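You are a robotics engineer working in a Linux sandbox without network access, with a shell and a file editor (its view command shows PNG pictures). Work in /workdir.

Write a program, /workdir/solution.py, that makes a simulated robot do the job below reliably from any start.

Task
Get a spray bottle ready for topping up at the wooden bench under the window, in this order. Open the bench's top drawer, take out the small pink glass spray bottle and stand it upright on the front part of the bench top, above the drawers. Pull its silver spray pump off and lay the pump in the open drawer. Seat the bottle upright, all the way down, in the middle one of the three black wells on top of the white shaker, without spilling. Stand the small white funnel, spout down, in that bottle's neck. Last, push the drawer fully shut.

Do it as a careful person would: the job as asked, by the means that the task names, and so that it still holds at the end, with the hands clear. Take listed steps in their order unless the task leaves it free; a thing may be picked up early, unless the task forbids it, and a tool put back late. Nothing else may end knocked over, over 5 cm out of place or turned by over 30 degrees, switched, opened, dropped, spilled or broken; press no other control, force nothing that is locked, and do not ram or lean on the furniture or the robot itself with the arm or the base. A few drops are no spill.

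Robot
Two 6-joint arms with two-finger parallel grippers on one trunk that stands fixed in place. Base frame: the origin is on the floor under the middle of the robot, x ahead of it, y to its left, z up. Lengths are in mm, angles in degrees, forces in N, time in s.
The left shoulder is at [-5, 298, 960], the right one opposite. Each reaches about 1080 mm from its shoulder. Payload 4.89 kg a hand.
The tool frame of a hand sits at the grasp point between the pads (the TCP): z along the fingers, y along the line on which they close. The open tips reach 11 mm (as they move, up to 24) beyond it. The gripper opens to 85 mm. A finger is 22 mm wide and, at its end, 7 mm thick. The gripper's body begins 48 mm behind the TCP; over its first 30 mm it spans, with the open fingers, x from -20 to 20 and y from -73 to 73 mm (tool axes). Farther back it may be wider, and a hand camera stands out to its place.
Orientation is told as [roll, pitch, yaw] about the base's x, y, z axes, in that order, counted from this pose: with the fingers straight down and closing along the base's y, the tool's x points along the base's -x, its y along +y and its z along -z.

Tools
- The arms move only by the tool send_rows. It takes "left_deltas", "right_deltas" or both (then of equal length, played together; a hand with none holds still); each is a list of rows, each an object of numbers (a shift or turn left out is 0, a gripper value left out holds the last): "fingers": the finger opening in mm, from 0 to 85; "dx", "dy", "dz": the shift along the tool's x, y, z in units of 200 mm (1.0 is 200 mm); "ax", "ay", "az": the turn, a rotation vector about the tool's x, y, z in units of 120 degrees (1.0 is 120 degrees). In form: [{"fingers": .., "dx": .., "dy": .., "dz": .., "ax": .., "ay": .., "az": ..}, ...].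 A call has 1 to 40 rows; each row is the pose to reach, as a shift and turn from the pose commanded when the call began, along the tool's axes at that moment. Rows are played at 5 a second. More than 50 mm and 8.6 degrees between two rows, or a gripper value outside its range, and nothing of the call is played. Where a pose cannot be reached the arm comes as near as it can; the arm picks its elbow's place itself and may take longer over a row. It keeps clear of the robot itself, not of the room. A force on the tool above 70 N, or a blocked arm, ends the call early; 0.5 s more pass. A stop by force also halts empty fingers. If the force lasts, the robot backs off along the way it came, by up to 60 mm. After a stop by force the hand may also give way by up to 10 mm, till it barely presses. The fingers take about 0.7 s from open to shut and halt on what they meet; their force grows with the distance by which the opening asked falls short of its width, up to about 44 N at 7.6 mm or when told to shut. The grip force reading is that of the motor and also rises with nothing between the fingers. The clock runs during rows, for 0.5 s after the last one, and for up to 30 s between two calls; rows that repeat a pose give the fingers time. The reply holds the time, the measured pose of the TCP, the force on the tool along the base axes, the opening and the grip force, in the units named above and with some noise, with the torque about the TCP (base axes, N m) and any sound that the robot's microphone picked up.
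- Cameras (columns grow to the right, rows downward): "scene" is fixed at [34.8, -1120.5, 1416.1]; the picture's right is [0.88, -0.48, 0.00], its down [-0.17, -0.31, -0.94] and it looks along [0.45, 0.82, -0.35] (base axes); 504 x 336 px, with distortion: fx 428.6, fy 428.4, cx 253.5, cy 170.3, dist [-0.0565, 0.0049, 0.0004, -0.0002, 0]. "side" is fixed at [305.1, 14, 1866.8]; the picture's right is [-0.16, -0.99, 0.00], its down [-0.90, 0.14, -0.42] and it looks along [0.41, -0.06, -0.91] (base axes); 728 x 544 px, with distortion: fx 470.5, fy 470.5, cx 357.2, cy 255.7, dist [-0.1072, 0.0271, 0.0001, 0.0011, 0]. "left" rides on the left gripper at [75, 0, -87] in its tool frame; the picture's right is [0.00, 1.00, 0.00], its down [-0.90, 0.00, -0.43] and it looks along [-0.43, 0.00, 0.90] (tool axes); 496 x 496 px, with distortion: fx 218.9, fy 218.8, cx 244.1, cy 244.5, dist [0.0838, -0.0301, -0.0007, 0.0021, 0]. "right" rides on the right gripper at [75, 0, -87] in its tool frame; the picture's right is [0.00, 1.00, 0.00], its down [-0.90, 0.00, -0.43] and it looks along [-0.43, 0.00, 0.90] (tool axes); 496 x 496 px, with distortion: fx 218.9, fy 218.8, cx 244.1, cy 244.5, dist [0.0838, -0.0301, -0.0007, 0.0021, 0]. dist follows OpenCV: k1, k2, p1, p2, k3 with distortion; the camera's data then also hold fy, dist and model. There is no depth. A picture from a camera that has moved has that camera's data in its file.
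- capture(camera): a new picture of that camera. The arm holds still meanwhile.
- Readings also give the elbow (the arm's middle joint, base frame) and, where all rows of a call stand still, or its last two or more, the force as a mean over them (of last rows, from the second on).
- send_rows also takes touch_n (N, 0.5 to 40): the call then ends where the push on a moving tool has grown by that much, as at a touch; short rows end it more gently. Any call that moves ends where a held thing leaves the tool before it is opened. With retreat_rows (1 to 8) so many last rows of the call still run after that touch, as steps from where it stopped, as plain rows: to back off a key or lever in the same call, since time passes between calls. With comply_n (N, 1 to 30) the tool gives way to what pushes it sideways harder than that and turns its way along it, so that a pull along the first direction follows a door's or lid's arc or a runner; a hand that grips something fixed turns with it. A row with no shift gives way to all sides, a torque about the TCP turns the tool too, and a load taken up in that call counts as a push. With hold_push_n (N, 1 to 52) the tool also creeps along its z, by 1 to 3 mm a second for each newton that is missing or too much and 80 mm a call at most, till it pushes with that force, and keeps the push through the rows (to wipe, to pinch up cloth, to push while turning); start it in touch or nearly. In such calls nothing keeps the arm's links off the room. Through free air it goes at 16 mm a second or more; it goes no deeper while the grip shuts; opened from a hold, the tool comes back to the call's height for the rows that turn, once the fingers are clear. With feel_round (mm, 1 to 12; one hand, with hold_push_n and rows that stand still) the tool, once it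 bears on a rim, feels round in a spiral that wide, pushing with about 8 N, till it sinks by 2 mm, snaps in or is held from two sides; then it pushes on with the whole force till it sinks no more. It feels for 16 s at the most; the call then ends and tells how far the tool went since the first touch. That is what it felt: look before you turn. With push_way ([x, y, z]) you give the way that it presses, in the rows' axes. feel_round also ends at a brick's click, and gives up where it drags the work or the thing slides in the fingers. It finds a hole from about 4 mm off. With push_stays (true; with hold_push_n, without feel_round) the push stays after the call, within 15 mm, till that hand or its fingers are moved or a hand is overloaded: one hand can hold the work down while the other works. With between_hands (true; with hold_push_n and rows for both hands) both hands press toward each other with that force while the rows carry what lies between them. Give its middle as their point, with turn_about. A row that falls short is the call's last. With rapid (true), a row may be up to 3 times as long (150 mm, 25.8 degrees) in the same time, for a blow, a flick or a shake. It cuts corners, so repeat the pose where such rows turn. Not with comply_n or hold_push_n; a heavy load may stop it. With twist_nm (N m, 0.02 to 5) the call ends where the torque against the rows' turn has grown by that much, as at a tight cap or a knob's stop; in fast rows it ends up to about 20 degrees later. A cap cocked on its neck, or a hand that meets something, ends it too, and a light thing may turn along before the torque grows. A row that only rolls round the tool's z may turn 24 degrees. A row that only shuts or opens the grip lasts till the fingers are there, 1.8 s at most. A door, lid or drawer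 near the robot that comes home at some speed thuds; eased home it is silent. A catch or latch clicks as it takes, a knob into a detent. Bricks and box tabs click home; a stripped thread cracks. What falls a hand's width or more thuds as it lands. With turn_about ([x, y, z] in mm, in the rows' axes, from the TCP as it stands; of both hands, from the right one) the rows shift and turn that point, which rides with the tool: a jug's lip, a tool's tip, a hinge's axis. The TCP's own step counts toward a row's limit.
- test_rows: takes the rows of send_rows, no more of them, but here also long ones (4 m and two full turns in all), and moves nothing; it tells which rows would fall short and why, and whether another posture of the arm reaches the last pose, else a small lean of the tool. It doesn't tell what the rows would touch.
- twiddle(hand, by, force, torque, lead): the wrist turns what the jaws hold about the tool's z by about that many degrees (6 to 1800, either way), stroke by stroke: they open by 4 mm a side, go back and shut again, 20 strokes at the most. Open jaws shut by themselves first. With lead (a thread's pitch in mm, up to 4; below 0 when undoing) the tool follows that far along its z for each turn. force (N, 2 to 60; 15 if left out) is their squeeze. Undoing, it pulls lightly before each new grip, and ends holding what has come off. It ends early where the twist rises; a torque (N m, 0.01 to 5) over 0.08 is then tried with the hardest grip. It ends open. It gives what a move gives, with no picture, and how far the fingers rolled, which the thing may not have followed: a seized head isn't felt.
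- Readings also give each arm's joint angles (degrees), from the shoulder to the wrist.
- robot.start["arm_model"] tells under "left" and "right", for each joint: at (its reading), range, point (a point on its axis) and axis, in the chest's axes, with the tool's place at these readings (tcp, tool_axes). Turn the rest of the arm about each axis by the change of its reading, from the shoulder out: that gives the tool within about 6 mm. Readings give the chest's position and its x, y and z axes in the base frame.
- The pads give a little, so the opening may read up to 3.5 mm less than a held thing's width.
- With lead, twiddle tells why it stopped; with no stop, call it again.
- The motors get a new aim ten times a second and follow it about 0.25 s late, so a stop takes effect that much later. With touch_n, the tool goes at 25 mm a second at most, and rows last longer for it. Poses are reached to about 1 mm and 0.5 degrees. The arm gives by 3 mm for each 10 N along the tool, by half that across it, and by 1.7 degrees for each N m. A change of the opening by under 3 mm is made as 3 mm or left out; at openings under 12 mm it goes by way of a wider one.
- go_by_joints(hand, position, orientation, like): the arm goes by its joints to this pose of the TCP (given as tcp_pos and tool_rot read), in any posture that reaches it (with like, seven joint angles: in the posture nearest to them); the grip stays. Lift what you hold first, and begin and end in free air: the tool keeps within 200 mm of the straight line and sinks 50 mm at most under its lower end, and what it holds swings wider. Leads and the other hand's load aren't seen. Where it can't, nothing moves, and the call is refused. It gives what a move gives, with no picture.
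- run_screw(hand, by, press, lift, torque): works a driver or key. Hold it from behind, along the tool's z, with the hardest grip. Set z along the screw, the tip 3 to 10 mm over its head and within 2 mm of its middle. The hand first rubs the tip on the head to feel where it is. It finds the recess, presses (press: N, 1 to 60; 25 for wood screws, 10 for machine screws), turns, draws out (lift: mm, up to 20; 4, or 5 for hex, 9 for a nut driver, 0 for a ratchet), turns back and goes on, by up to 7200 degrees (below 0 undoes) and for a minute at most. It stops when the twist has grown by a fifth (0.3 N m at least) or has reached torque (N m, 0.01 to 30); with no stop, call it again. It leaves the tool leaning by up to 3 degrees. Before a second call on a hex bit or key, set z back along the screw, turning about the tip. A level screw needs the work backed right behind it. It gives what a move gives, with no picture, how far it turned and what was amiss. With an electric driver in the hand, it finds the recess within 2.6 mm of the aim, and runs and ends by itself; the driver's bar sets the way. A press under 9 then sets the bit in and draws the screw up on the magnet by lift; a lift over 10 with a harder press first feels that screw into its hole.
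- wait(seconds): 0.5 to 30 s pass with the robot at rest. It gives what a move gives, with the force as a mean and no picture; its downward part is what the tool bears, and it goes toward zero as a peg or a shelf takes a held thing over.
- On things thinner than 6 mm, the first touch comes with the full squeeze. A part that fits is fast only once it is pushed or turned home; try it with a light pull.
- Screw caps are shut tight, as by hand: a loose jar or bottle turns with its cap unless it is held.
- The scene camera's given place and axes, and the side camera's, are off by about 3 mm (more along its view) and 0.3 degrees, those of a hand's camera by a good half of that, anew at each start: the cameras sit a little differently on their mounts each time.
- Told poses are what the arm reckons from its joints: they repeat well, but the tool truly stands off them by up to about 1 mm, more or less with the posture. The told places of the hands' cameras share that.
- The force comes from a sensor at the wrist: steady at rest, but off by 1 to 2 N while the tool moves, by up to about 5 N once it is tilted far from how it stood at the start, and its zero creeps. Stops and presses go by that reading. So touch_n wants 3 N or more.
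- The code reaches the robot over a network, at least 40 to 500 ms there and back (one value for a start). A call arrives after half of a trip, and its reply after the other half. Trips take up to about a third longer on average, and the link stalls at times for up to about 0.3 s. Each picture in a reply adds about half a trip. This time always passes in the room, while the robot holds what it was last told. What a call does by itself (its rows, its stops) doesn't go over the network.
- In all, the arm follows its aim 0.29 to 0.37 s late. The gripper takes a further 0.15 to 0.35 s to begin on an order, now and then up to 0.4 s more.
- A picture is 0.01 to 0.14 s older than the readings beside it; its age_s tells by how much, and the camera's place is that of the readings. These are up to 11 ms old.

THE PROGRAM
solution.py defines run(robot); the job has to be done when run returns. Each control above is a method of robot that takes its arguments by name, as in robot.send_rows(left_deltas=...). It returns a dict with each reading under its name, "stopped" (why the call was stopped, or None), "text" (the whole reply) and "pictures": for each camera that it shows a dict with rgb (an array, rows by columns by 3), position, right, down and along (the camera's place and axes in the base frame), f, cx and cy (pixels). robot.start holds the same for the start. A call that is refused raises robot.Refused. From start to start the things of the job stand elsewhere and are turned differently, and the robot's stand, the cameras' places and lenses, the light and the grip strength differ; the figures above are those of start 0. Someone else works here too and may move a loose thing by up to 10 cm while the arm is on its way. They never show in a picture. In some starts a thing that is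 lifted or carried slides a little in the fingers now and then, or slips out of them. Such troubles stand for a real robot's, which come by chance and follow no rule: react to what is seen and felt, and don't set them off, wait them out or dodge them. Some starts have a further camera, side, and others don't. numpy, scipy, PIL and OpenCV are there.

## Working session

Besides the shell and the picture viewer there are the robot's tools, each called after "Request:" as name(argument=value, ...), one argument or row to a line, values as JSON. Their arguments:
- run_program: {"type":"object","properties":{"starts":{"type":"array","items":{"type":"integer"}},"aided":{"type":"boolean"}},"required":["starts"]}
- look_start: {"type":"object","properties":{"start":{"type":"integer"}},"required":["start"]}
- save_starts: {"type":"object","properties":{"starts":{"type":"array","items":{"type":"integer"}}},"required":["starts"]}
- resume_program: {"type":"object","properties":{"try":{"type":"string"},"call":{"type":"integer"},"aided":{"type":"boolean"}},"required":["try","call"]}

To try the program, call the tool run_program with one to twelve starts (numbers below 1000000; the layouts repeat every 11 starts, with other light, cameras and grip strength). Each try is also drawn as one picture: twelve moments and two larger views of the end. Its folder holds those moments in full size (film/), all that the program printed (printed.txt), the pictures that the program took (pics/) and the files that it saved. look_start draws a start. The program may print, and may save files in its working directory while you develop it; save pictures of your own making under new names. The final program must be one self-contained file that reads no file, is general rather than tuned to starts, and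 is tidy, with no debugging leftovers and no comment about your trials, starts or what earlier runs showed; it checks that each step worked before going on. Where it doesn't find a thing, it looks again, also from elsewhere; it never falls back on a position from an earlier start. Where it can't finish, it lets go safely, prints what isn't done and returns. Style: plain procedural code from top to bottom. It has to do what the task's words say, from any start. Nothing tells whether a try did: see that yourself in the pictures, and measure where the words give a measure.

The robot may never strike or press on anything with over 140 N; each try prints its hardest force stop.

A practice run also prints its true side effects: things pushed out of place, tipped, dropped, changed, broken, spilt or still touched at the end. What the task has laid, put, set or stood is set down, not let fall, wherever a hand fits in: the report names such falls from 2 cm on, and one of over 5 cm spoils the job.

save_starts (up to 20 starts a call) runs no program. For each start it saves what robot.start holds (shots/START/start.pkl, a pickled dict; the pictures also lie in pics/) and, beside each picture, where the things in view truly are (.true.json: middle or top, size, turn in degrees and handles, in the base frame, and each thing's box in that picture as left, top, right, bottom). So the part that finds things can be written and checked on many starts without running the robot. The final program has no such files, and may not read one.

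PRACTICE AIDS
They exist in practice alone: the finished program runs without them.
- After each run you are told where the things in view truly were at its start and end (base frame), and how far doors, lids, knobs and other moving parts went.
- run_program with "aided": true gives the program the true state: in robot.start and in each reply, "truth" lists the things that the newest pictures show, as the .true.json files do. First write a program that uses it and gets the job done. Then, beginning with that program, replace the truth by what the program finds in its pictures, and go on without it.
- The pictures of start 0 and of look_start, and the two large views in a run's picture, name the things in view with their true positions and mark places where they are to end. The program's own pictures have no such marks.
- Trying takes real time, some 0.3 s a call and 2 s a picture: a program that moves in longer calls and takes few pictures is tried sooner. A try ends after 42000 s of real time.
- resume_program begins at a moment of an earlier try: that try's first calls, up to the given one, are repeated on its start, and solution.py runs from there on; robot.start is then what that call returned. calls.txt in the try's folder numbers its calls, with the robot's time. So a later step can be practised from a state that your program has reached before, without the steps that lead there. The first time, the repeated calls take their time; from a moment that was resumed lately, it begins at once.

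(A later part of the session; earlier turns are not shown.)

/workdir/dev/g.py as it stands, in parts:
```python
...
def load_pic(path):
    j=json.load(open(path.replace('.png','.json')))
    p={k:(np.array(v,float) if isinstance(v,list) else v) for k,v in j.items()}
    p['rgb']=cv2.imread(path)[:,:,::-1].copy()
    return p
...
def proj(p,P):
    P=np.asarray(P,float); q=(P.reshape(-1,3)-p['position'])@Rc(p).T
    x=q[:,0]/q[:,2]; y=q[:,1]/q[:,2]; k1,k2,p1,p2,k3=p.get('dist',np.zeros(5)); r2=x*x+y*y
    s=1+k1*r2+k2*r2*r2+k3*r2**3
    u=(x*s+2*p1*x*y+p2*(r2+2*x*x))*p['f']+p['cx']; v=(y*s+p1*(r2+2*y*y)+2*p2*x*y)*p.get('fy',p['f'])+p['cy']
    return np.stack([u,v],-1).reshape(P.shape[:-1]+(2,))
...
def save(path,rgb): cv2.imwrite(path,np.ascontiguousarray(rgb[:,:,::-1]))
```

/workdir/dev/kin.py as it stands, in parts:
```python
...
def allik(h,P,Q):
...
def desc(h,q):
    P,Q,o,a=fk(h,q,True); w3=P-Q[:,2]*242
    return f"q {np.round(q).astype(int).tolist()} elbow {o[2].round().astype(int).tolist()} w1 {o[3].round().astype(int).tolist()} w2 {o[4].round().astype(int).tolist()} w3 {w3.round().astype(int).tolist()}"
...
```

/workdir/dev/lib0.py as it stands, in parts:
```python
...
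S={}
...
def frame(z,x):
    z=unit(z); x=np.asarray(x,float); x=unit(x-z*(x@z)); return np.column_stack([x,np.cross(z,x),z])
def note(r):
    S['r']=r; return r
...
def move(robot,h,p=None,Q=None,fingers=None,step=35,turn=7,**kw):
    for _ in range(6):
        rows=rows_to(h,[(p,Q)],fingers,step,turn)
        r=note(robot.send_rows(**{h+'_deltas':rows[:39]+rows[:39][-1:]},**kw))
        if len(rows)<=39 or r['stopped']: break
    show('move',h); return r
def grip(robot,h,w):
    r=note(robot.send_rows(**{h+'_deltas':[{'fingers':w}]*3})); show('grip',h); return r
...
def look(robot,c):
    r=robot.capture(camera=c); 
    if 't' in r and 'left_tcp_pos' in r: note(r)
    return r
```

View /workdir/dev/m.png

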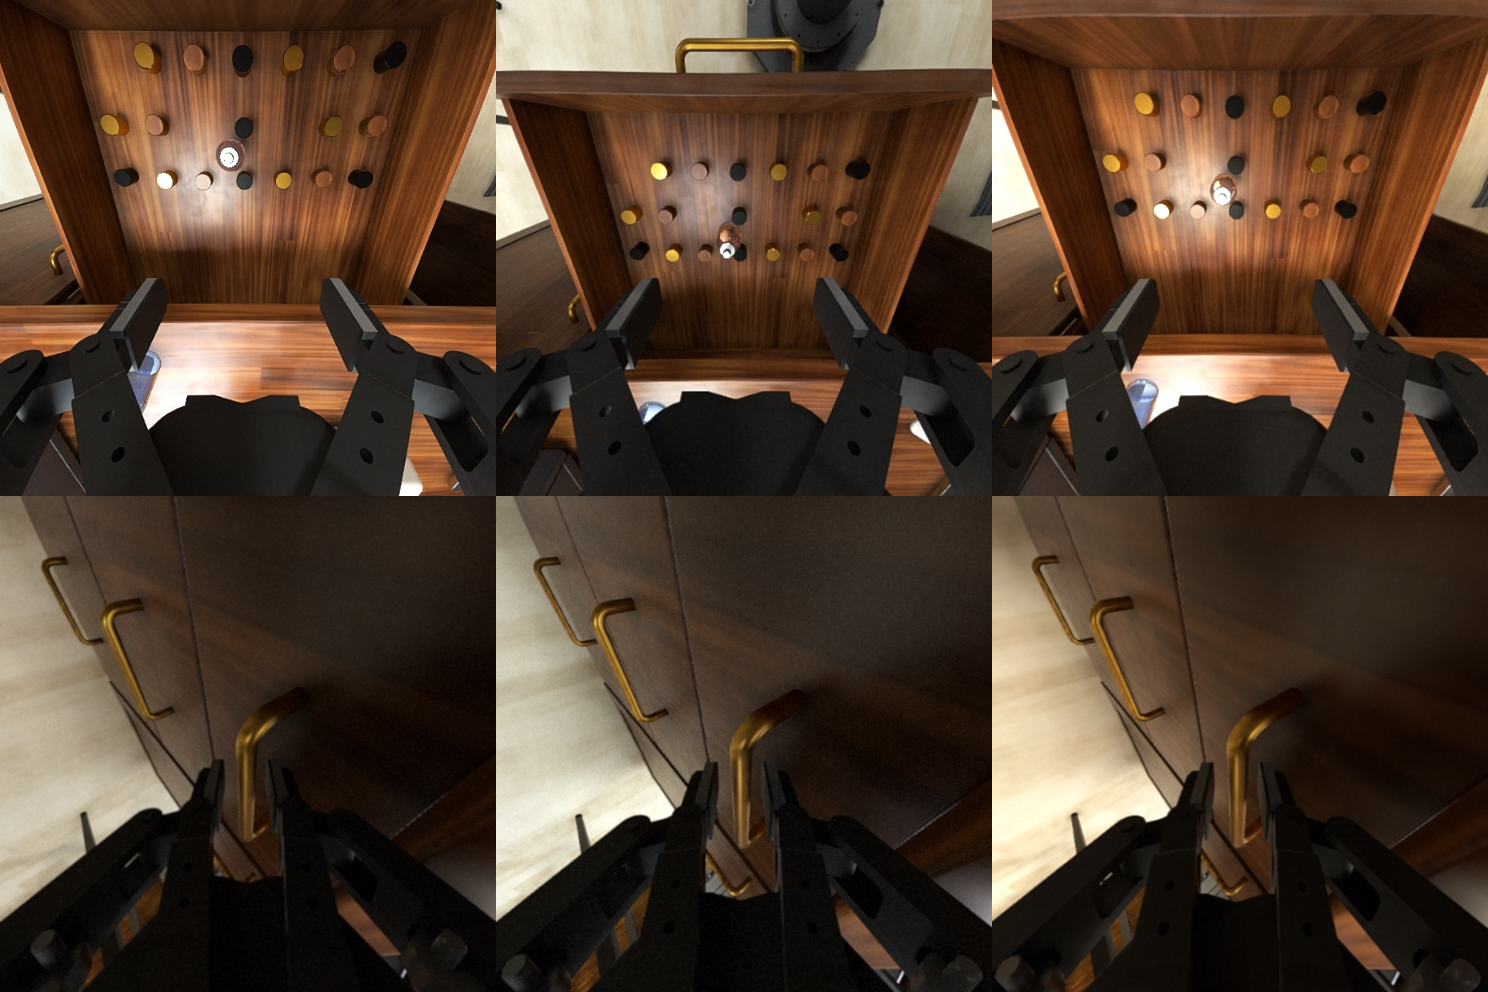

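```bash
cd /workdir; cat >> dev/lib0.py <<'E'
def aim(az,pitch,roll=0):
    a,p=np.radians([az,pitch]); z=[np.cos(a)*np.cos(p),np.sin(a)*np.cos(p),-np.sin(p)]
    x=[np.cos(a)*np.sin(p),np.sin(a)*np.sin(p),np.cos(p)]
    return frame(z,x)@Rot.from_euler('z',roll,degrees=True).as_matrix()
CAM=np.array([75,0,-87.]); ALONG=np.array([-.43,0,.903])
def view(robot,h,P,Q,dist,**kw):
    move(robot,h,np.array(P)-Q@(CAM+ALONG*dist),Q,**kw); return look(robot,h)
def extra(r): 
    x=[l for l in r['text'].split('\n') if not l.startswith(('left_','right_','chest','t:')) and 'joints allow' not in l]
    if x: print('   >>',x)
_show=show
def show(tag,h): _show(tag,h); extra(S['r'])
E
cat dev/lib0.py > solution.py; cat >> solution.py <<'E'
def run(robot):
    note(robot.start)
    B=np.array([415.,-268,717]); D=aim(0,90,180)
    move(robot,'right',B+[0,0,170],D,fingers=62); look(robot,'right')
    move(robot,'right',B+[0,0,56],D,step=15,touch_n=8); look(robot,'right')
    grip(robot,'right',0); look(robot,'right')
    move(robot,'right',B+[0,0,270],D,step=20)
    P=np.array([635.,-190,900])
    move(robot,'right',P+[0,0,80],D,step=25)
    move(robot,'right',P+[0,0,50],D,step=4,touch_n=4); look(robot,'right')
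    grip(robot,'right',70)
    move(robot,'right',P+[0,0,170],D); look(robot,'right')
    move(robot,'right',P+[-110,-30,130],aim(15,40,180),fingers=85); look(robot,'right')
    move(robot,'right',P+[-40,-10,90],aim(15,30,180)); r=look(robot,'right')
    print([t for t in r['truth'] if 'spray' in t['name']])
    move(robot,'right',P+[-100,-30,200],aim(15,40,180))
    W=np.array([870,-160,984.])
    move(robot,'right',W+[-30,0,150],aim(0,65,180)); look(robot,'right')
    move(robot,'right',W+[0,0,110],aim(0,70,180)); look(robot,'right')
    move(robot,'right',W+[-60,0,110],aim(0,40,180)); look(robot,'right')
    F=np.array([622,142,900.])
    move(robot,'left',[350,400,1150]); 
    move(robot,'right',[600,-100,1150],aim(30,50,180))
    move(robot,'right',F+[-30,-20,75],aim(35,35,180)); look(robot,'right')
    move(robot,'right',F+[0,0,90],aim(35,90,180)); look(robot,'right')
E
```

```text
(no output)
```

Request:
resume_program(
  try="runs/003_start7",
  call=12,
  aided=true,
)

```text
start 7: the program ran to its end; ended at 76 s after 30 calls; force stops 0; side effects: none; picture: runs/004_start7/film.png
truly, at the start (base frame, mm): top closure drawer middle [793.0, -250.0, 756.0], slid to 0.0 (shut 0.0, open 354.0); bottling bench front top [660.0, -120.0, 900.0], turned -90.0 degrees; shaker middle well top [870.0, -160.0, 984.0], turned -90.0 degrees; funnel middle [622.0, 142.0, 926.0], turned 54.0 degrees; spray flacon middle [640.0, -370.0, 937.0], turned -180.0 degrees
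truly, at the end (base frame, mm): top closure drawer middle [463.0, -250.0, 756.0], slid to 330.2 (shut 0.0, open 354.0); spray flacon middle [635.0, -190.0, 937.0], turned 180.0 degrees; bottling bench front top [660.0, -120.0, 900.0], turned -90.0 degrees; top closure drawer inside top [446.0, -250.0, 717.0], turned -90.0 degrees; shaker middle well top [870.0, -160.0, 984.0], turned -90.0 degrees; funnel middle [622.0, 142.0, 926.0], turned 54.0 degrees; spray flacon middle [640.0, 300.0, 937.0], turned -180.0 degrees; piston filler dose dial middle [850.0, 125.0, 985.0], turned to 90.0 degrees (shut 0.0, open 180.0); piston filler middle [830.0, 170.0, 1060.0], turned -90.0 degrees; air rinser valve plate middle [770.0, 400.0, 982.0], slid to -0.0 (shut 0.0, open 5.0); spray pump middle [619.0, 437.0, 919.0], turned -90.0 degrees; piston filler lever middle [844.0, 236.0, 1209.0], turned to -0.0 degrees (shut 0.0, open 65.0); spray pump middle [635.0, -190.0, 952.0], turned 180.0 degrees; spare cap middle [452.0, -71.0, 731.0], turned 180.0 degrees; shaker tray middle [870.0, -160.0, 997.0], slid to 0.0 (shut 0.0, open 12.0); shaker middle [870.0, -160.0, 935.0], turned -90.0 degrees
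truly, parts that move: top closure drawer slides from 0 (shut) to 354 (open) mm: 0 at the start, 0 to 330.2 on the way, 330.2 at the end; laser engraver door turns from 0 (shut) to 110 (open) degrees: 0 at the start, 0 to 0 on the way, 0 at the end; laser engraver start button slides from 0 (shut) to 3 (open) mm: -0 at the start, -0 to -0 on the way, -0 at the end; shaker speed dial turns from 0 (shut) to 180 (open) degrees: 0 at the start, 0 to 0 on the way, 0 at the end; shaker tray slides from 0 (shut) to 12 (open) mm: 0 at the start, 0 to 0 on the way, 0 at the end; middle closure drawer slides from 0 (shut) to 354 (open) mm: 0 at the start, 0 to 0 on the way, 0 at the end; piston filler dose dial turns from 0 (shut) to 180 (open) degrees: 90 at the start, 90 to 90 on the way, 90 at the end; air rinser valve plate slides from 0 (shut) to 5 (open) mm: -0 at the start, -0 to -0 on the way, -0 at the end
he tool got
   >> ["stopped in row 9 (right hand): the force on the tool changed by as much as was asked; the commanded pose now lies on the row's line, as far along as the tool got"]
grip right t 50.1 [634.9, -190.5, 955.5] [0.1, -0.4, -0.1] F [-0.3, 0.7, 1.1] w 70.3 0.0 q [9.2, 20.0, 0.0, 94.4, 114.9, 90.0, 9.3] stop None
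move right t 52.0 [634.8, -189.7, 1069.9] [-0.1, -0.2, -0.1] F [-0.1, 0.4, -0.5] w 70.3 0.0 q [9.4, 15.9, 0.0, 82.5, 98.5, 90.2, 9.5] stop None
move right t 54.8 [525.4, -220.6, 1031.0] [0.1, -49.9, 15.0] F [-0.3, 0.0, -1.3] w 85.1 0.2 q [3.4, -7.3, 0.0, 140.9, 182.9, 81.0, -7.6] stop None
move right t 56.5 [594.5, -199.4, 989.5] [-0.1, -59.9, 14.9] F [-0.6, 0.1, -1.6] w 85.1 0.1 q [5.6, 15.2, 0.0, 136.7, 211.5, 82.1, -4.7] stop None
[{'name': 'spray flacon', 'centre': [635.0, -190.0, 937.0], 'size': [40.0, 40.0, 74.0], 'yaw': 180.0, 'tilt': 0, 'foot_top_z': [900.0, 974.0]}, {'name': 'spray pump', 'centre': [635.0, -190.0, 952.0], 'size': [24.0, 24.0, 82.0], 'yaw': 180.0, 'tilt': 0, 'foot_top_z': [911.0, 993.0]}, {'name': 'spray flacon', 'centre': [640.0, -370.0, 937.0], 'size': [40.0, 40.0, 74.0], 'yaw': -180.0, 'tilt': 0, 'foot_top_z': [900.0, 974.0]}, {'name': 'spray pump', 'centre': [709.0, -422.0, 919.0], 'size': [24.0, 24.0, 82.0], 'yaw': -90.0, 'tilt': 110, 'foot_top_z': [890.0, 948.0]}]
move right t 58.6 [535.2, -221.4, 1099.8] [0.5, -50.0, 14.9] F [0.1, 0.0, -1.6] w 85.1 0.0 q [2.9, -14.0, 0.0, 133.5, 168.8, 80.4, -7.8] stop None
move right t 61.4 [840.3, -159.6, 1134.3] [-0.1, -25.0, 0.3] F [0.1, 0.4, -0.6] w 85.1 0.1 q [10.4, 32.9, 0.0, 57.8, 115.3, 94.3, 9.2] stop None
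move right t 63.0 [869.4, -160.5, 1093.5] [-0.3, -20.1, -0.1] F [0.1, -0.2, 0.1] w 85.1 0.0 q [9.8, 40.2, 0.0, 49.5, 109.4, 93.7, 9.3] stop None
move right t 65.2 [810.4, -160.6, 1094.6] [0.0, -49.9, 0.0] F [0.2, 0.2, -1.1] w 85.1 0.2 q [12.2, 26.2, 0.0, 89.0, 164.5, 99.4, 7.9] stop None
move left t 68.2 [349.6, 399.7, 1150.0] [-0.1, 0.2, -0.3] F [-0.1, -0.9, -0.1] w 26.3 0.2 q [-23.5, -32.3, 0.0, 111.5, 79.1, 89.9, -23.9] stop None
move right t 70.6 [600.1, -99.3, 1150.2] [0.0, -40.4, 29.8] F [0.4, 0.4, -0.8] w 85.1 0.0 q [14.5, -0.1, 0.0, 106.9, 146.3, 80.2, -11.7] stop None
move right t 73.4 [590.4, 121.6, 975.6] [0.0, -54.7, 35.0] F [-0.4, -0.3, -0.9] w 85.1 0.1 q [35.6, 31.9, 0.0, 105.2, 191.8, 90.5, 0.3] stop None
move right t 76.2 [622.7, 142.3, 989.7] [0.2, -0.2, 34.9] F [-0.2, 0.6, -0.2] w 85.1 0.0 q [35.2, 43.6, 0.0, 51.8, 95.5, 89.8, 0.3] stop None
```

```bash
cd /workdir/dev; head -12 ../runs/004_start7/printed.txt | cut -c1-220; cat > mont.py <<'E'
import sys
from g import *
def mont(files,out='m.png',cols=4,scale=1.0,crop=None):
    ims=[]
    for f in files:
        im=cv2.imread(f)
        if crop: im=im[crop[1]:crop[3],crop[0]:crop[2]]
        im=cv2.resize(im,None,fx=scale,fy=scale,interpolation=cv2.INTER_CUBIC if scale>1 else cv2.INTER_AREA)
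        cv2.putText(im,f.split('/')[-3][-12:]+' '+os.path.basename(f)[:-4],(4,14),0,0.45,(0,255,0),1); ims.append(im)
    h=max(i.shape[0] for i in ims); w=max(i.shape[1] for i in ims)
    M=np.zeros((h*((len(ims)+cols-1)//cols),w*min(cols,len(ims)),3),np.uint8)
    for k,i in enumerate(ims): M[k//cols*h:k//cols*h+i.shape[0],k%cols*w:k%cols*w+i.shape[1]]=i
    cv2.imwrite('/workdir/dev/'+out,M)
if __name__=='__main__':
    mont(sys.argv[3:],cols=int(sys.argv[1]),scale=float(sys.argv[2]))
E
ls ../runs/004_start7/pics/*.png | xargs -n1 basename | tr '\n' ' '; python3 mont.py 4 0.8 $(ls ../runs/004_start7/pics/*_right.png | tail -12)
```

```text
move right t 31.4 [415.3, -268.6, 887.2] [0.0, -0.1, -0.1] F [0.1, 0.7, 0.4] w 62.2 0.2 q [2.8, -4.9, 0.0, 135.4, 130.5, 90.0, 2.9] stop None
move right t 37.1 [414.4, -267.6, 772.8] [0.0, 0.0, 0.4] F [-0.1, 0.8, 0.0] w 62.2 0.1 q [2.9, 13.9, 0.0, 142.0, 155.9, 90.0, 2.5] stop None
grip right t 39.1 [414.2, -267.7, 772.8] [0.0, 0.0, 0.4] F [-0.2, 0.5, -0.1] w 40.0 26.1 q [2.9, 13.8, 0.0, 142.0, 155.8, 90.0, 2.5] stop None
move right t 42.5 [415.6, -267.5, 986.8] [-0.2, 0.3, -0.1] F [0.3, 0.6, -0.9] w 40.0 26.0 q [3.1, -13.7, 0.0, 125.1, 111.2, 90.2, 3.2] stop None
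move right t 45.5 [635.8, -190.1, 980.7] [0.3, 0.2, -0.1] F [-0.6, 0.2, -0.6] w 40.0 25.8 q [9.1, 19.1, 0.0, 91.6, 110.5, 89.7, 9.2] stop None
move right t 48.0 [635.0, -190.5, 955.5] [0.1, -0.4, -0.1] F [0.2, 1.0, 1.9] w 40.0 26.2 q [9.2, 20.0, 0.0, 94.4, 114.9, 90.0, 9.3] stop stopped in row 9 (right hand): the force on the tool changed by as much as was aske
   >> ["stopped in row 9 (right hand): the force on the tool changed by as much as was asked; the commanded pose now lies on the row's line, as far along as the tool got"]
grip right t 50.1 [634.9, -190.5, 955.5] [0.1, -0.4, -0.1] F [-0.3, 0.7, 1.1] w 70.3 0.0 q [9.2, 20.0, 0.0, 94.4, 114.9, 90.0, 9.3] stop None
move right t 52.0 [634.8, -189.7, 1069.9] [-0.1, -0.2, -0.1] F [-0.1, 0.4, -0.5] w 70.3 0.0 q [9.4, 15.9, 0.0, 82.5, 98.5, 90.2, 9.5] stop None
move right t 54.8 [525.4, -220.6, 1031.0] [0.1, -49.9, 15.0] F [-0.3, 0.0, -1.3] w 85.1 0.2 q [3.4, -7.3, 0.0, 140.9, 182.9, 81.0, -7.6] stop None
move right t 56.5 [594.5, -199.4, 989.5] [-0.1, -59.9, 14.9] F [-0.6, 0.1, -1.6] w 85.1 0.1 q [5.6, 15.2, 0.0, 136.7, 211.5, 82.1, -4.7] stop None
[{'name': 'spray flacon', 'centre': [635.0, -190.0, 937.0], 'size': [40.0, 40.0, 74.0], 'yaw': 180.0, 'tilt': 0, 'foot_top_z': [900.0, 974.0]}, {'name': 'spray pump', 'centre': [635.0, -190.0, 952.0], 'size': [24.0, 24.0
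016_side.png 019_right.png 022_right.png 024_right.png 030_right.png 033_right.png 036_right.png 038_right.png 042_right.png 044_right.png 046_right.png 052_right.png 054_right.png 
```

View /workdir/dev/m.png

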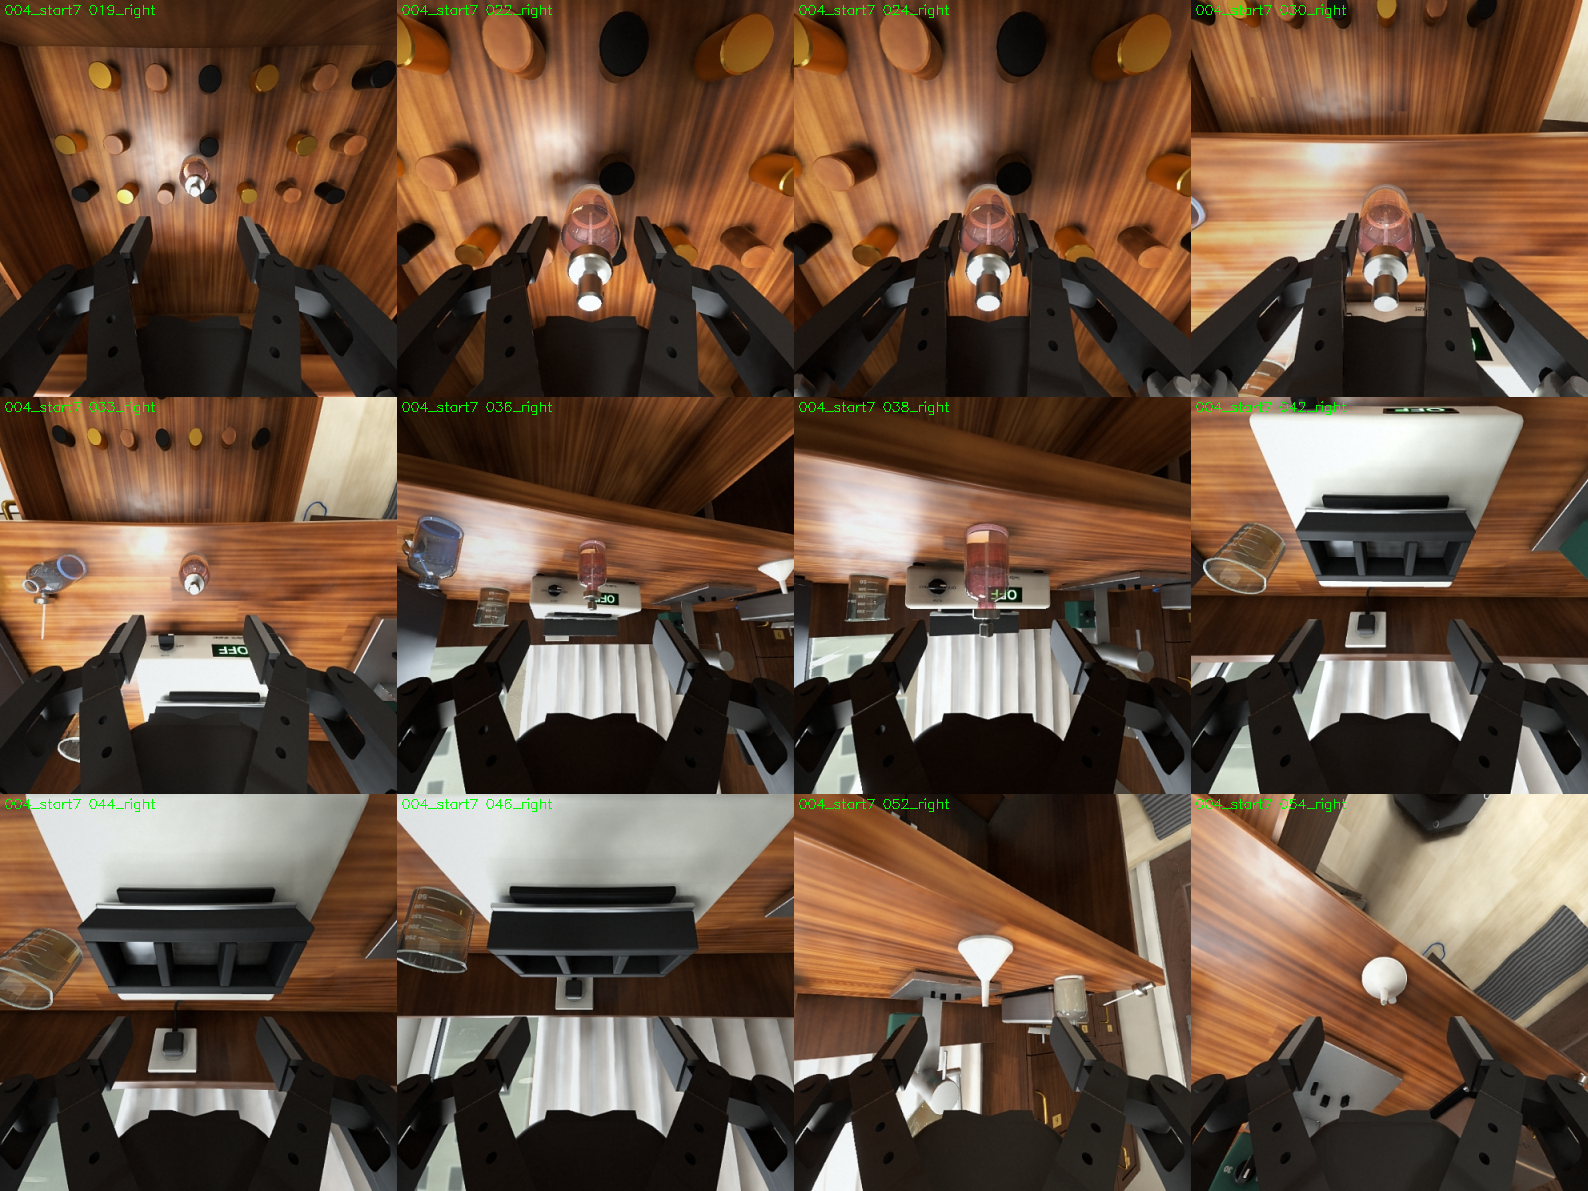

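```bash
cd /workdir/dev; cat >> g.py <<'E'
def plane_img(p,O,U,V,ur,vr,res):
    us=np.arange(ur[0],ur[1],res); vs=np.arange(vr[1],vr[0],-res)
    A,B=np.meshgrid(us,vs); P=np.array(O,float)+A[...,None]*np.array(U,float)+B[...,None]*np.array(V,float)
    uv=proj(p,P).astype(np.float32); return cv2.remap(p['rgb'],uv[...,0],uv[...,1],cv2.INTER_CUBIC)
def grid(im,ur,vr,res,step=10):
    im=im.copy()
    for u in range(int(np.ceil(ur[0]/step))*step,int(ur[1]),step):
        x=int(round((u-ur[0])/res)); cv2.line(im,(x,0),(x,10),(0,255,0)); cv2.putText(im,str(u),(x-10,22),0,0.35,(0,255,0))
        for v in range(int(np.ceil(vr[0]/step))*step,int(vr[1]),step): cv2.circle(im,(x,int(round((vr[1]-v)/res))),1,(0,255,255),-1)
    for v in range(int(np.ceil(vr[0]/step))*step,int(vr[1]),step):
        y=int(round((vr[1]-v)/res)); cv2.line(im,(0,y),(10,y),(0,255,0)); cv2.putText(im,str(v),(12,y+4),0,0.35,(0,255,0))
    return im
def elev(p,O,ur,vr,res):
    d=np.array(O,float)-p['position']; d[2]=0; d/=np.linalg.norm(d); U=np.cross(d,[0,0,1])
    return grid(plane_img(p,O,U,[0,0,1],ur,vr,res),ur,vr,res)
E
python3 - <<'E'
from g import *
d='../runs/004_start7/pics/'
L=lambda n:load_pic(d+f'{n:03d}_right.png')
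a=elev(L(38),[635,-190,900],(-32,32),(-10,105),0.14); print(L(38)['position'],L(52)['position'])
b=elev(L(52),[622,142,900],(-35,35),(-10,105),0.14)
c=elev(L(24),[415,-268,717],(-32,32),(-10,105),0.14)
save('m.png',np.hstack([a,b,c]))
ims=[]
for z in (1016,1020,1024):
    ims.append(np.hstack([grid(plane_img(L(n),[870,-160,z],[0,-1,0],[1,0,0],(-100,100),(-45,45),0.27),(-100,100),(-45,45),0.27) for n in (42,44)]))
save('m2.png',np.vstack(ims))
E
```

```text
[ 484.6 -227.7  967.2] [495.9  56.5 963.4]
```

View /workdir/dev/m.png

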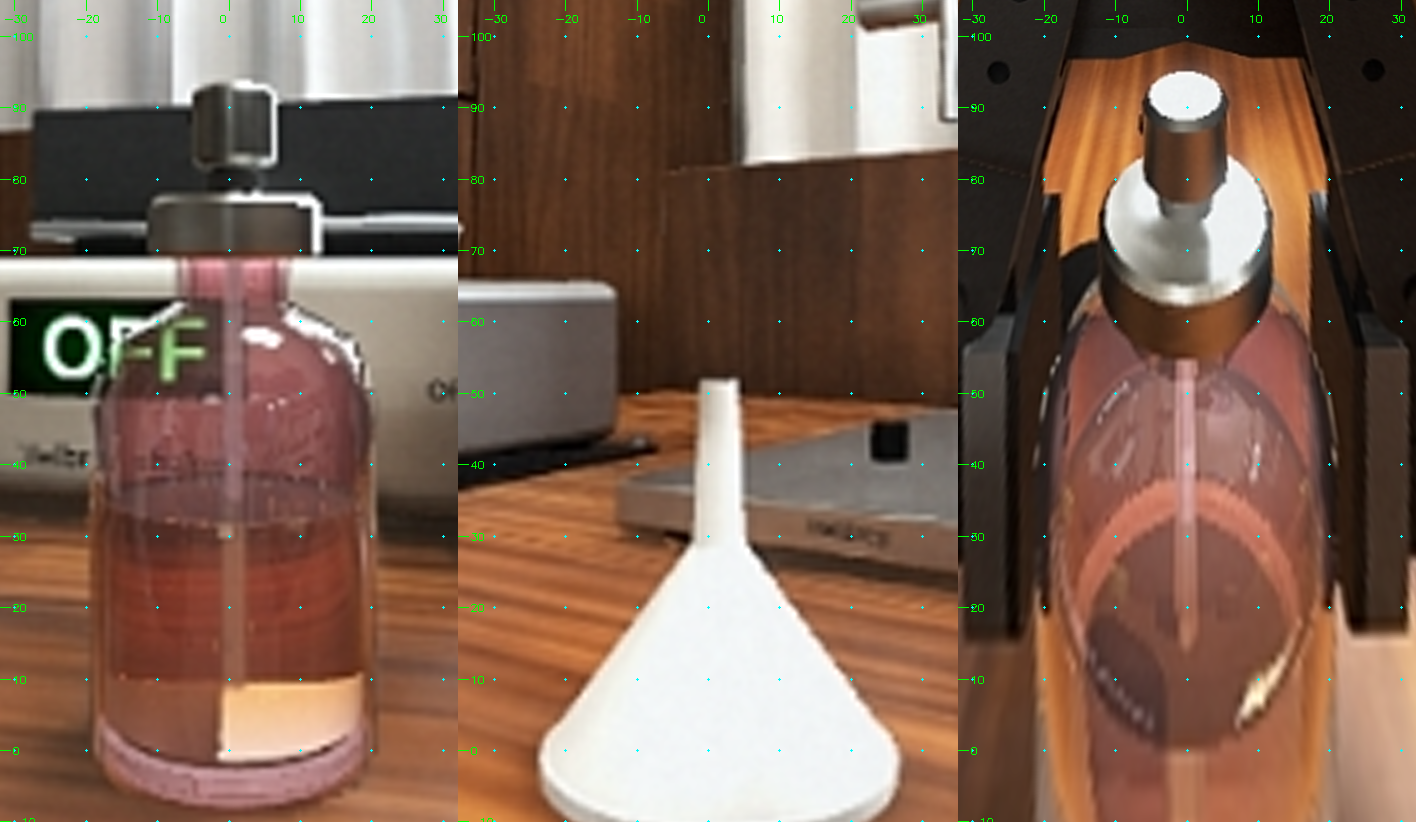

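View /workdir/dev/m2.png

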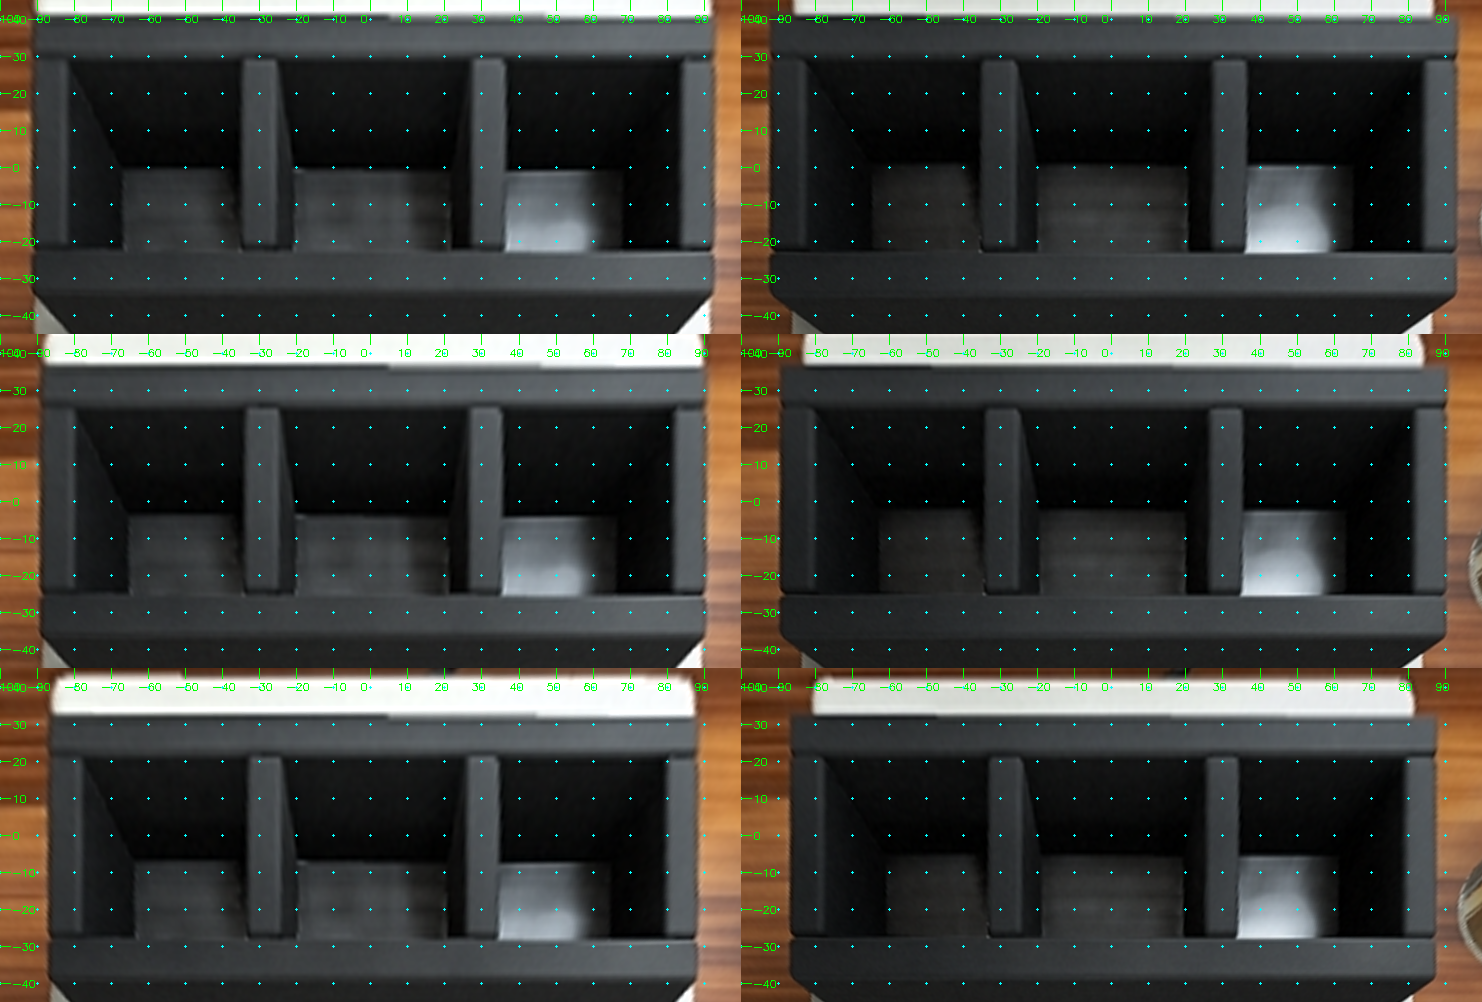

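```bash
cd /workdir/dev; cat > reach.py <<'E'
from kin import *
def one(h,P,Q,tag):
    s=[q for q,ok in allik(h,P,Q) if q[4]>0]
    print(f'{tag:14s}',h[0],np.round(P).astype(int).tolist(), desc(h,s[0]) if s else 'NONE')
for ex,hy in ((580,-250),(680,-250),(630,-150)):
    print('--',ex,hy); O=np.array([ex,hy,0])
    one('right',O+[50,60,930],aim(25,30,180),'hold')
    one('left',O+[50,60,978],aim(-80,35,180),'pump')
    one('left',O+[-170,60,740],aim(90,60,0),'lay +y')
    one('left',O+[-170,60,740],aim(0,60,0),'lay +x')
    one('left',O+[-170,60,740],aim(-90,60,0),'lay -y')
    one('right',O+[290,90,1070],aim(10,30,180),'well')
    one('right',O+[290,90,1140],aim(15,45,180),'funnel')
    one('left',O+[290,90,1075]-aim(-65,45,180)@(np.array([75,0,-87])+170*np.array([-.43,0,.9])),aim(-65,45,180),'observe')
    one('left',O+[80,200,1000],aim(-90,25,0),'hand L')
    one('right',O+[80,155,1000],aim(90,40,0),'hand R')
    one('left',O+[90,330,950],aim(-65,70,180),'pick')
    one('left',O+[90,330,950],aim(25,70,180),'pick')
E
python3 reach.py
```

```text
-- 580 -250
hold           r [630, -190, 930] q [1, 28, 133, 218, 69, -12] elbow [258, -409, 1336] w1 [389, -407, 966] w2 [387, -280, 967] w3 [440, -279, 1051]
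pump           l [630, -190, 978] q [26, 40, 87, 167, 49, -38] elbow [301, 293, 1286] w1 [583, 153, 1052] w2 [527, 39, 1052] w3 [596, 5, 1117]
lay +y         l [410, -190, 740] q [55, 59, 59, 93, 107, -31] elbow [264, 118, 1179] w1 [462, -164, 992] w2 [358, -237, 992] w3 [410, -311, 950]
lay +x         l [410, -190, 740] q [58, 48, 97, 162, 115, -126] elbow [225, 148, 1242] w1 [345, -41, 920] w2 [238, -109, 920] w3 [289, -190, 950]
lay -y         l [410, -190, 740] q [42, 46, 106, 172, 68, 136] elbow [283, 213, 1257] w1 [424, 88, 914] w2 [340, -7, 914] w3 [410, -69, 950]
well           r [870, -160, 1070] q [8, 35, 86, 181, 89, -1] elbow [301, -378, 1308] w1 [632, -329, 1104] w2 [614, -204, 1104] w3 [664, -196, 1191]
funnel         r [870, -160, 1140] q [7, 30, 73, 148, 84, -6] elbow [271, -387, 1328] w1 [650, -339, 1241] w2 [634, -213, 1241] w3 [705, -204, 1311]
observe        l [851, -119, 1123] q [19, 51, 38, 123, 59, -37] elbow [370, 308, 1229] w1 [741, 183, 1237] w2 [700, 63, 1237] w3 [778, 36, 1294]
hand L         l [660, -50, 1000] q [11, 34, 95, 151, 27, 114] elbow [293, 369, 1312] w1 [593, 312, 1065] w2 [569, 187, 1065] w3 [660, 169, 1102]
hand R         r [660, -95, 1000] q [1, 23, 98, 121, 40, 91] elbow [223, -412, 1353] w1 [561, -408, 1155] w2 [560, -281, 1155] w3 [660, -280, 1156]
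pick           l [670, 80, 950] q [13, 25, 94, 131, 74, -51] elbow [232, 375, 1346] w1 [567, 300, 1156] w2 [540, 176, 1156] w3 [635, 155, 1177]
pick           l [670, 80, 950] q [23, 27, 90, 132, 105, 46] elbow [237, 336, 1337] w1 [556, 200, 1154] w2 [506, 83, 1154] w3 [595, 45, 1177]
-- 680 -250
hold           r [730, -190, 930] q [1, 34, 117, 209, 69, -13] elbow [300, -409, 1310] w1 [488, -406, 967] w2 [486, -279, 967] w3 [540, -279, 1051]
pump           l [730, -190, 978] q [23, 49, 69, 156, 47, -42] elbow [353, 288, 1238] w1 [672, 153, 1055] w2 [623, 36, 1055] w3 [696, 5, 1117]
lay +y         l [510, -190, 740] q [49, 67, 44, 87, 109, -37] elbow [308, 119, 1129] w1 [547, -159, 990] w2 [450, -241, 990] w3 [510, -311, 950]
lay +x         l [510, -190, 740] q [51, 53, 88, 161, 113, -134] elbow [269, 155, 1218] w1 [427, -37, 915] w2 [329, -118, 915] w3 [389, -190, 950]
lay -y         l [510, -190, 740] q [36, 50, 94, 162, 66, 130] elbow [319, 225, 1234] w1 [507, 89, 918] w2 [433, -14, 918] w3 [510, -69, 950]
well           r [970, -160, 1070] q [7, 47, 65, 172, 88, -1] elbow [368, -374, 1249] w1 [730, -329, 1104] w2 [714, -203, 1104] w3 [764, -196, 1191]
funnel         r [970, -160, 1140] q [6, 45, 48, 137, 84, -6] elbow [358, -381, 1260] w1 [748, -338, 1241] w2 [734, -212, 1241] w3 [805, -204, 1311]
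observe        l [951, -119, 1123] NONE
hand L         l [760, -50, 1000] q [9, 44, 76, 139, 27, 111] elbow [352, 365, 1264] w1 [687, 310, 1070] w2 [667, 185, 1070] w3 [760, 169, 1102]
hand R         r [760, -95, 1000] q [0, 35, 79, 114, 40, 91] elbow [301, -411, 1310] w1 [661, -408, 1155] w2 [660, -281, 1155] w3 [760, -280, 1156]
pick           l [770, 80, 950] q [11, 36, 76, 124, 74, -53] elbow [305, 366, 1303] w1 [663, 298, 1157] w2 [639, 173, 1157] w3 [735, 155, 1177]
pick           l [770, 80, 950] q [20, 38, 73, 126, 104, 43] elbow [304, 323, 1294] w1 [648, 198, 1153] w2 [604, 78, 1153] w3 [695, 45, 1177]
-- 630 -150
hold           r [680, -90, 930] q [14, 34, 118, 212, 80, -6] elbow [291, -357, 1311] w1 [470, -314, 965] w2 [441, -190, 965] w3 [490, -179, 1051]
pump           l [680, -90, 978] q [17, 37, 90, 160, 43, -49] elbow [302, 340, 1300] w1 [601, 251, 1063] w2 [565, 129, 1063] w3 [646, 105, 1117]
lay +y         l [460, -90, 740] q [47, 51, 76, 104, 110, -39] elbow [279, 172, 1226] w1 [491, -57, 989] w2 [398, -143, 989] w3 [460, -211, 950]
lay +x         l [460, -90, 740] q [48, 44, 109, 175, 112, -136] elbow [253, 195, 1264] w1 [371, 64, 914] w2 [277, -21, 914] w3 [339, -90, 950]
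lay -y         l [460, -90, 740] q [30, 42, 114, 172, 64, 124] elbow [300, 272, 1278] w1 [441, 189, 922] w2 [377, 79, 922] w3 [460, 31, 950]
well           r [920, -60, 1070] q [16, 46, 67, 173, 95, 3] elbow [352, -330, 1256] w1 [700, -232, 1105] w2 [665, -110, 1105] w3 [714, -96, 1191]
funnel         r [920, -60, 1140] q [14, 43, 52, 139, 90, 0] elbow [339, -342, 1271] w1 [717, -245, 1240] w2 [686, -122, 1240] w3 [755, -104, 1311]
observe        l [901, -19, 1123] q [11, 51, 37, 118, 55, -44] elbow [383, 351, 1227] w1 [768, 277, 1244] w2 [744, 152, 1244] w3 [829, 136, 1294]
hand L         l [710, 50, 1000] q [1, 33, 92, 127, 25, 93] elbow [290, 407, 1317] w1 [613, 399, 1097] w2 [610, 272, 1097] w3 [710, 269, 1102]
hand R         r [710, 5, 1000] q [9, 33, 84, 128, 41, 104] elbow [288, -376, 1316] w1 [633, -321, 1137] w2 [613, -196, 1137] w3 [710, -180, 1156]
pick           l [720, 180, 950] q [3, 26, 92, 127, 72, -61] elbow [246, 404, 1342] w1 [593, 387, 1161] w2 [586, 260, 1161] w3 [685, 255, 1177]
pick           l [720, 180, 950] q [13, 27, 92, 135, 102, 37] elbow [246, 369, 1339] w1 [580, 291, 1150] w2 [551, 167, 1150] w3 [645, 145, 1177]
```

```bash
cd /workdir; cat > dev/lib1.py <<'E'
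import numpy as np, cv2, json
from scipy.spatial.transform import Rotation as Rot
R0=np.diag([-1.,1,-1]); UP=np.array([0,0,1.])
S={}
def unit(v): v=np.asarray(v,float); return v/np.linalg.norm(v)
def frame(z,x):
    z=unit(z); x=np.asarray(x,float); x=unit(x-z*(x@z)); return np.column_stack([x,np.cross(z,x),z])
def aim(az,pitch,roll=180):
    a,p=np.radians([az,pitch]); z=[np.cos(a)*np.cos(p),np.sin(a)*np.cos(p),-np.sin(p)]
    x=[np.cos(a)*np.sin(p),np.sin(a)*np.sin(p),np.cos(p)]
    return frame(z,x)@Rot.from_euler('z',roll,degrees=True).as_matrix()
def note(r):
    S['r']=r; return r
def pose(h):
    r=S['r']; return np.array(r[h+'_tcp_pos']), Rot.from_euler('xyz',r[h+'_tool_rot'],degrees=True).as_matrix()@R0
def show(tag,h):
    r=S['r']; print(tag,h[0],'t',r['t'],r[h+'_tcp_pos'],'F',r[h+'_wrist_force'],'w',r[h+'_gripper_width'],r[h+'_gripper_force'],'q',[round(q) for q in r[h+'_joint angles']])
    x=[l[:170] for l in r['text'].split('\n') if not l.startswith(('left_','right_','chest','t:')) and 'joints allow' not in l]
    if x: print('   >>',x)
def rows_to(h,p1,Q1,fingers,step,turn,ease=True):
    p0,Q0=pose(h); p1=p0 if p1 is None else np.asarray(p1,float); Q1=Q0 if Q1 is None else Q1
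    d=Q0.T@(p1-p0); w=Rot.from_matrix(Q0.T@Q1).as_rotvec(degrees=True)
    n=int(max(1,np.ceil(np.linalg.norm(d)/step),np.ceil(np.linalg.norm(w)/turn)))
    s=np.ones(n) if (n<3 or not ease) else np.r_[.4,np.ones(n-1),.5,.15]
    s=np.r_[np.cumsum(s)/s.sum(),1]; rows=[]
    for k in s:
        row=dict(zip(['dx','dy','dz','ax','ay','az'],np.r_[d*k/200,w*k/120].tolist()))
        if fingers is not None: row['fingers']=float(fingers)
        rows.append(row)
    return rows
def move(robot,h,p=None,Q=None,fingers=None,step=35,turn=7,**kw):
    for _ in range(6):
        rows=rows_to(h,p,Q,fingers,step,turn)
        r=note(robot.send_rows(**{h+'_deltas':rows[:40]},**kw))
        if len(rows)<=40 or r['stopped']: break
    show('move',h); return r
def shift(robot,h,d,**kw): return move(robot,h,pose(h)[0]+d,None,**kw)
def grip(robot,h,w):
    r=note(robot.send_rows(**{h+'_deltas':[{'fingers':w}]*2})); show('grip',h); return r
def truth(r,name): return [t for t in r.get('truth',[]) if t['name']==name]
def look(robot,c):
    r=note(robot.capture(camera=c))
    for t in r.get('truth',[]):
        if t['name'] in('funnel','spray pump','spray flacon') and abs(t['centre'][1]-S['O'][1]-150)<260 and not (t['name']!='funnel' and abs(t['centre'][1]-S['O'][1]+150)<50): print('      true',t['name'],t['centre'],t['yaw'],t['tilt'])
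    return r
CAM=np.array([75,0,-87.])
def cam_at(C,Q): return np.asarray(C,float)-Q@CAM
def way(az,el): a,p=np.radians([az,el]); return np.array([np.cos(a)*np.cos(p),np.sin(a)*np.cos(p),-np.sin(p)])
E
cat dev/lib1.py > solution.py; cat >> solution.py <<'E'
def run(robot):
    note(robot.start); O=S['O']=np.array([580.,-250,0]); D=aim(0,90)
    B=np.array([635.,-190,900])
    move(robot,'right',[600,-100,1150],aim(20,60))
    move(robot,'right',B+[-60,-25,120],aim(25,40))
    Q=aim(25,30); G=B+[0,0,34]-Q[:,2]*6
    move(robot,'right',G-Q[:,2]*60,Q,fingers=70); look(robot,'right')
    move(robot,'right',G,Q,step=15); grip(robot,'right',0); look(robot,'right')
    Q=aim(-80,35); G=B+[0,0,76]-Q[:,2]*10
    move(robot,'left',G-Q[:,2]*70+[0,0,60],Q,fingers=50); look(robot,'left')
    move(robot,'left',G-Q[:,2]*50,Q); look(robot,'left')
    move(robot,'left',G,Q,step=10); look(robot,'left'); look(robot,'right')
    grip(robot,'left',0)
    for k in range(6):
        shift(robot,'left',[0,0,3],step=2); print('     right F',S['r']['right_wrist_force'])
    look(robot,'left');look(robot,'right')
    move(robot,'left',G+[0,0,90],Q,step=8)
    look(robot,'left');look(robot,'right')
E
```

```text
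(no output)
```

Request:
resume_program(
  try="runs/004_start7",
  call=42,
  aided=true,
)

```text
start 7: the program crashed; ended at 84 s after 4 calls; force stops 0; side effects: none; picture: runs/005_start7/film.png
truly, at the start (base frame, mm): top closure drawer middle [793.0, -250.0, 756.0], slid to 0.0 (shut 0.0, open 354.0); bottling bench front top [660.0, -120.0, 900.0], turned -90.0 degrees; shaker middle well top [870.0, -160.0, 984.0], turned -90.0 degrees; funnel middle [622.0, 142.0, 926.0], turned 54.0 degrees; spray flacon middle [640.0, -370.0, 937.0], turned -180.0 degrees
truly, at the end (base frame, mm): top closure drawer middle [463.0, -250.0, 756.0], slid to 330.2 (shut 0.0, open 354.0); spray flacon middle [635.0, -190.0, 937.0], turned 180.0 degrees; bottling bench front top [660.0, -120.0, 900.0], turned -90.0 degrees; top closure drawer inside top [446.0, -250.0, 717.0], turned -90.0 degrees; shaker middle well top [870.0, -160.0, 984.0], turned -90.0 degrees; funnel middle [622.0, 142.0, 926.0], turned 54.0 degrees; spray pump middle [635.0, -190.0, 952.0], turned 180.0 degrees; shaker speed dial middle [750.0, -235.0, 938.0], turned to 0.0 degrees (shut 0.0, open 180.0); spray flacon middle [640.0, -370.0, 937.0], turned -180.0 degrees; spray pump middle [709.0, -422.0, 919.0], turned -90.0 degrees; spare cap middle [451.0, -190.0, 731.0], turned 180.0 degrees; spare cap middle [452.0, -249.0, 731.0], turned 180.0 degrees; spare cap middle [450.0, -130.0, 731.0], turned -180.0 degrees; spare cap middle [453.0, -312.0, 731.0], turned 180.0 degrees; shaker middle [870.0, -160.0, 935.0], turned -90.0 degrees; shaker tray middle [870.0, -160.0, 997.0], slid to 0.0 (shut 0.0, open 12.0)
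truly, parts that move: top closure drawer slides from 0 (shut) to 354 (open) mm: 0 at the start, 0 to 330.2 on the way, 330.2 at the end; shaker speed dial turns from 0 (shut) to 180 (open) degrees: 0 at the start, 0 to 0 on the way, 0 at the end; shaker tray slides from 0 (shut) to 12 (open) mm: 0 at the start, 0 to 0 on the way, 0 at the end; piston filler dose dial turns from 0 (shut) to 180 (open) degrees: 90 at the start, 90 to 90 on the way, 90 at the end; air rinser valve plate slides from 0 (shut) to 5 (open) mm: -0 at the start, -0 to -0 on the way, -0 at the end; piston filler lever turns from 0 (shut) to 65 (open) degrees: -0 at the start, -0 to -0 on the way, -0 at the end
move r t 79.7 [600.6, -99.7, 1150.9] F [-0.2, 0.3, -1.2] w 85.1 0.1 q [18, 3, 0, 98, 131, 89, -2]
move r t 82.3 [575.0, -215.4, 1019.7] F [-0.3, -0.1, -1.0] w 85.1 0.1 q [-1, 1, 0, 136, 183, 71, -17]
move r t 83.7 [583.2, -213.7, 967.5] F [-0.1, 0.0, -1.0] w 70.3 0.0 q [-3, 17, 0, 141, 215, 66, -15]
      true spray flacon [635.0, -190.0, 937.0] 180.0 0
      true funnel [622.0, 142.0, 926.0] 54.0 0
      true spray pump [635.0, -190.0, 952.0] 180.0 0
Traceback (most recent call last):
  File "solution.py", line 56, in run
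    move(robot,'right',G,Q,step=15); grip(robot,'right',0); look(robot,'right')
    ~~~~^^^^^^^^^^^^^^^^^^^^^^^^^^^
  File "solution.py", line 33, in move
    rows=rows_to(h,p,Q,fingers,step,turn)
  File "solution.py", line 21, in rows_to
    p0,Q0=pose(h); p1=p0 if p1 is None else np.asarray(p1,float); Q1=Q0 if Q1 is None else Q1
          ~~~~^^^
  File "solution.py", line 15, in pose
    r=S['r']; return np.array(r[h+'_tcp_pos']), Rot.from_euler('xyz',r[h+'_tool_rot'],degrees=True).as_matrix()@R0
                              ~^^^^^^^^^^^^^^
KeyError: 'right_tcp_pos'
```

```bash
cd /workdir; for f in dev/lib1.py solution.py; do sed -i "s/    S\['r'\]=r; return r/    S.setdefault('r',{}).update(r); return r/" $f; done; grep -n setdefault solution.py
```

```text
13:    S.setdefault('r',{}).update(r); return r
```

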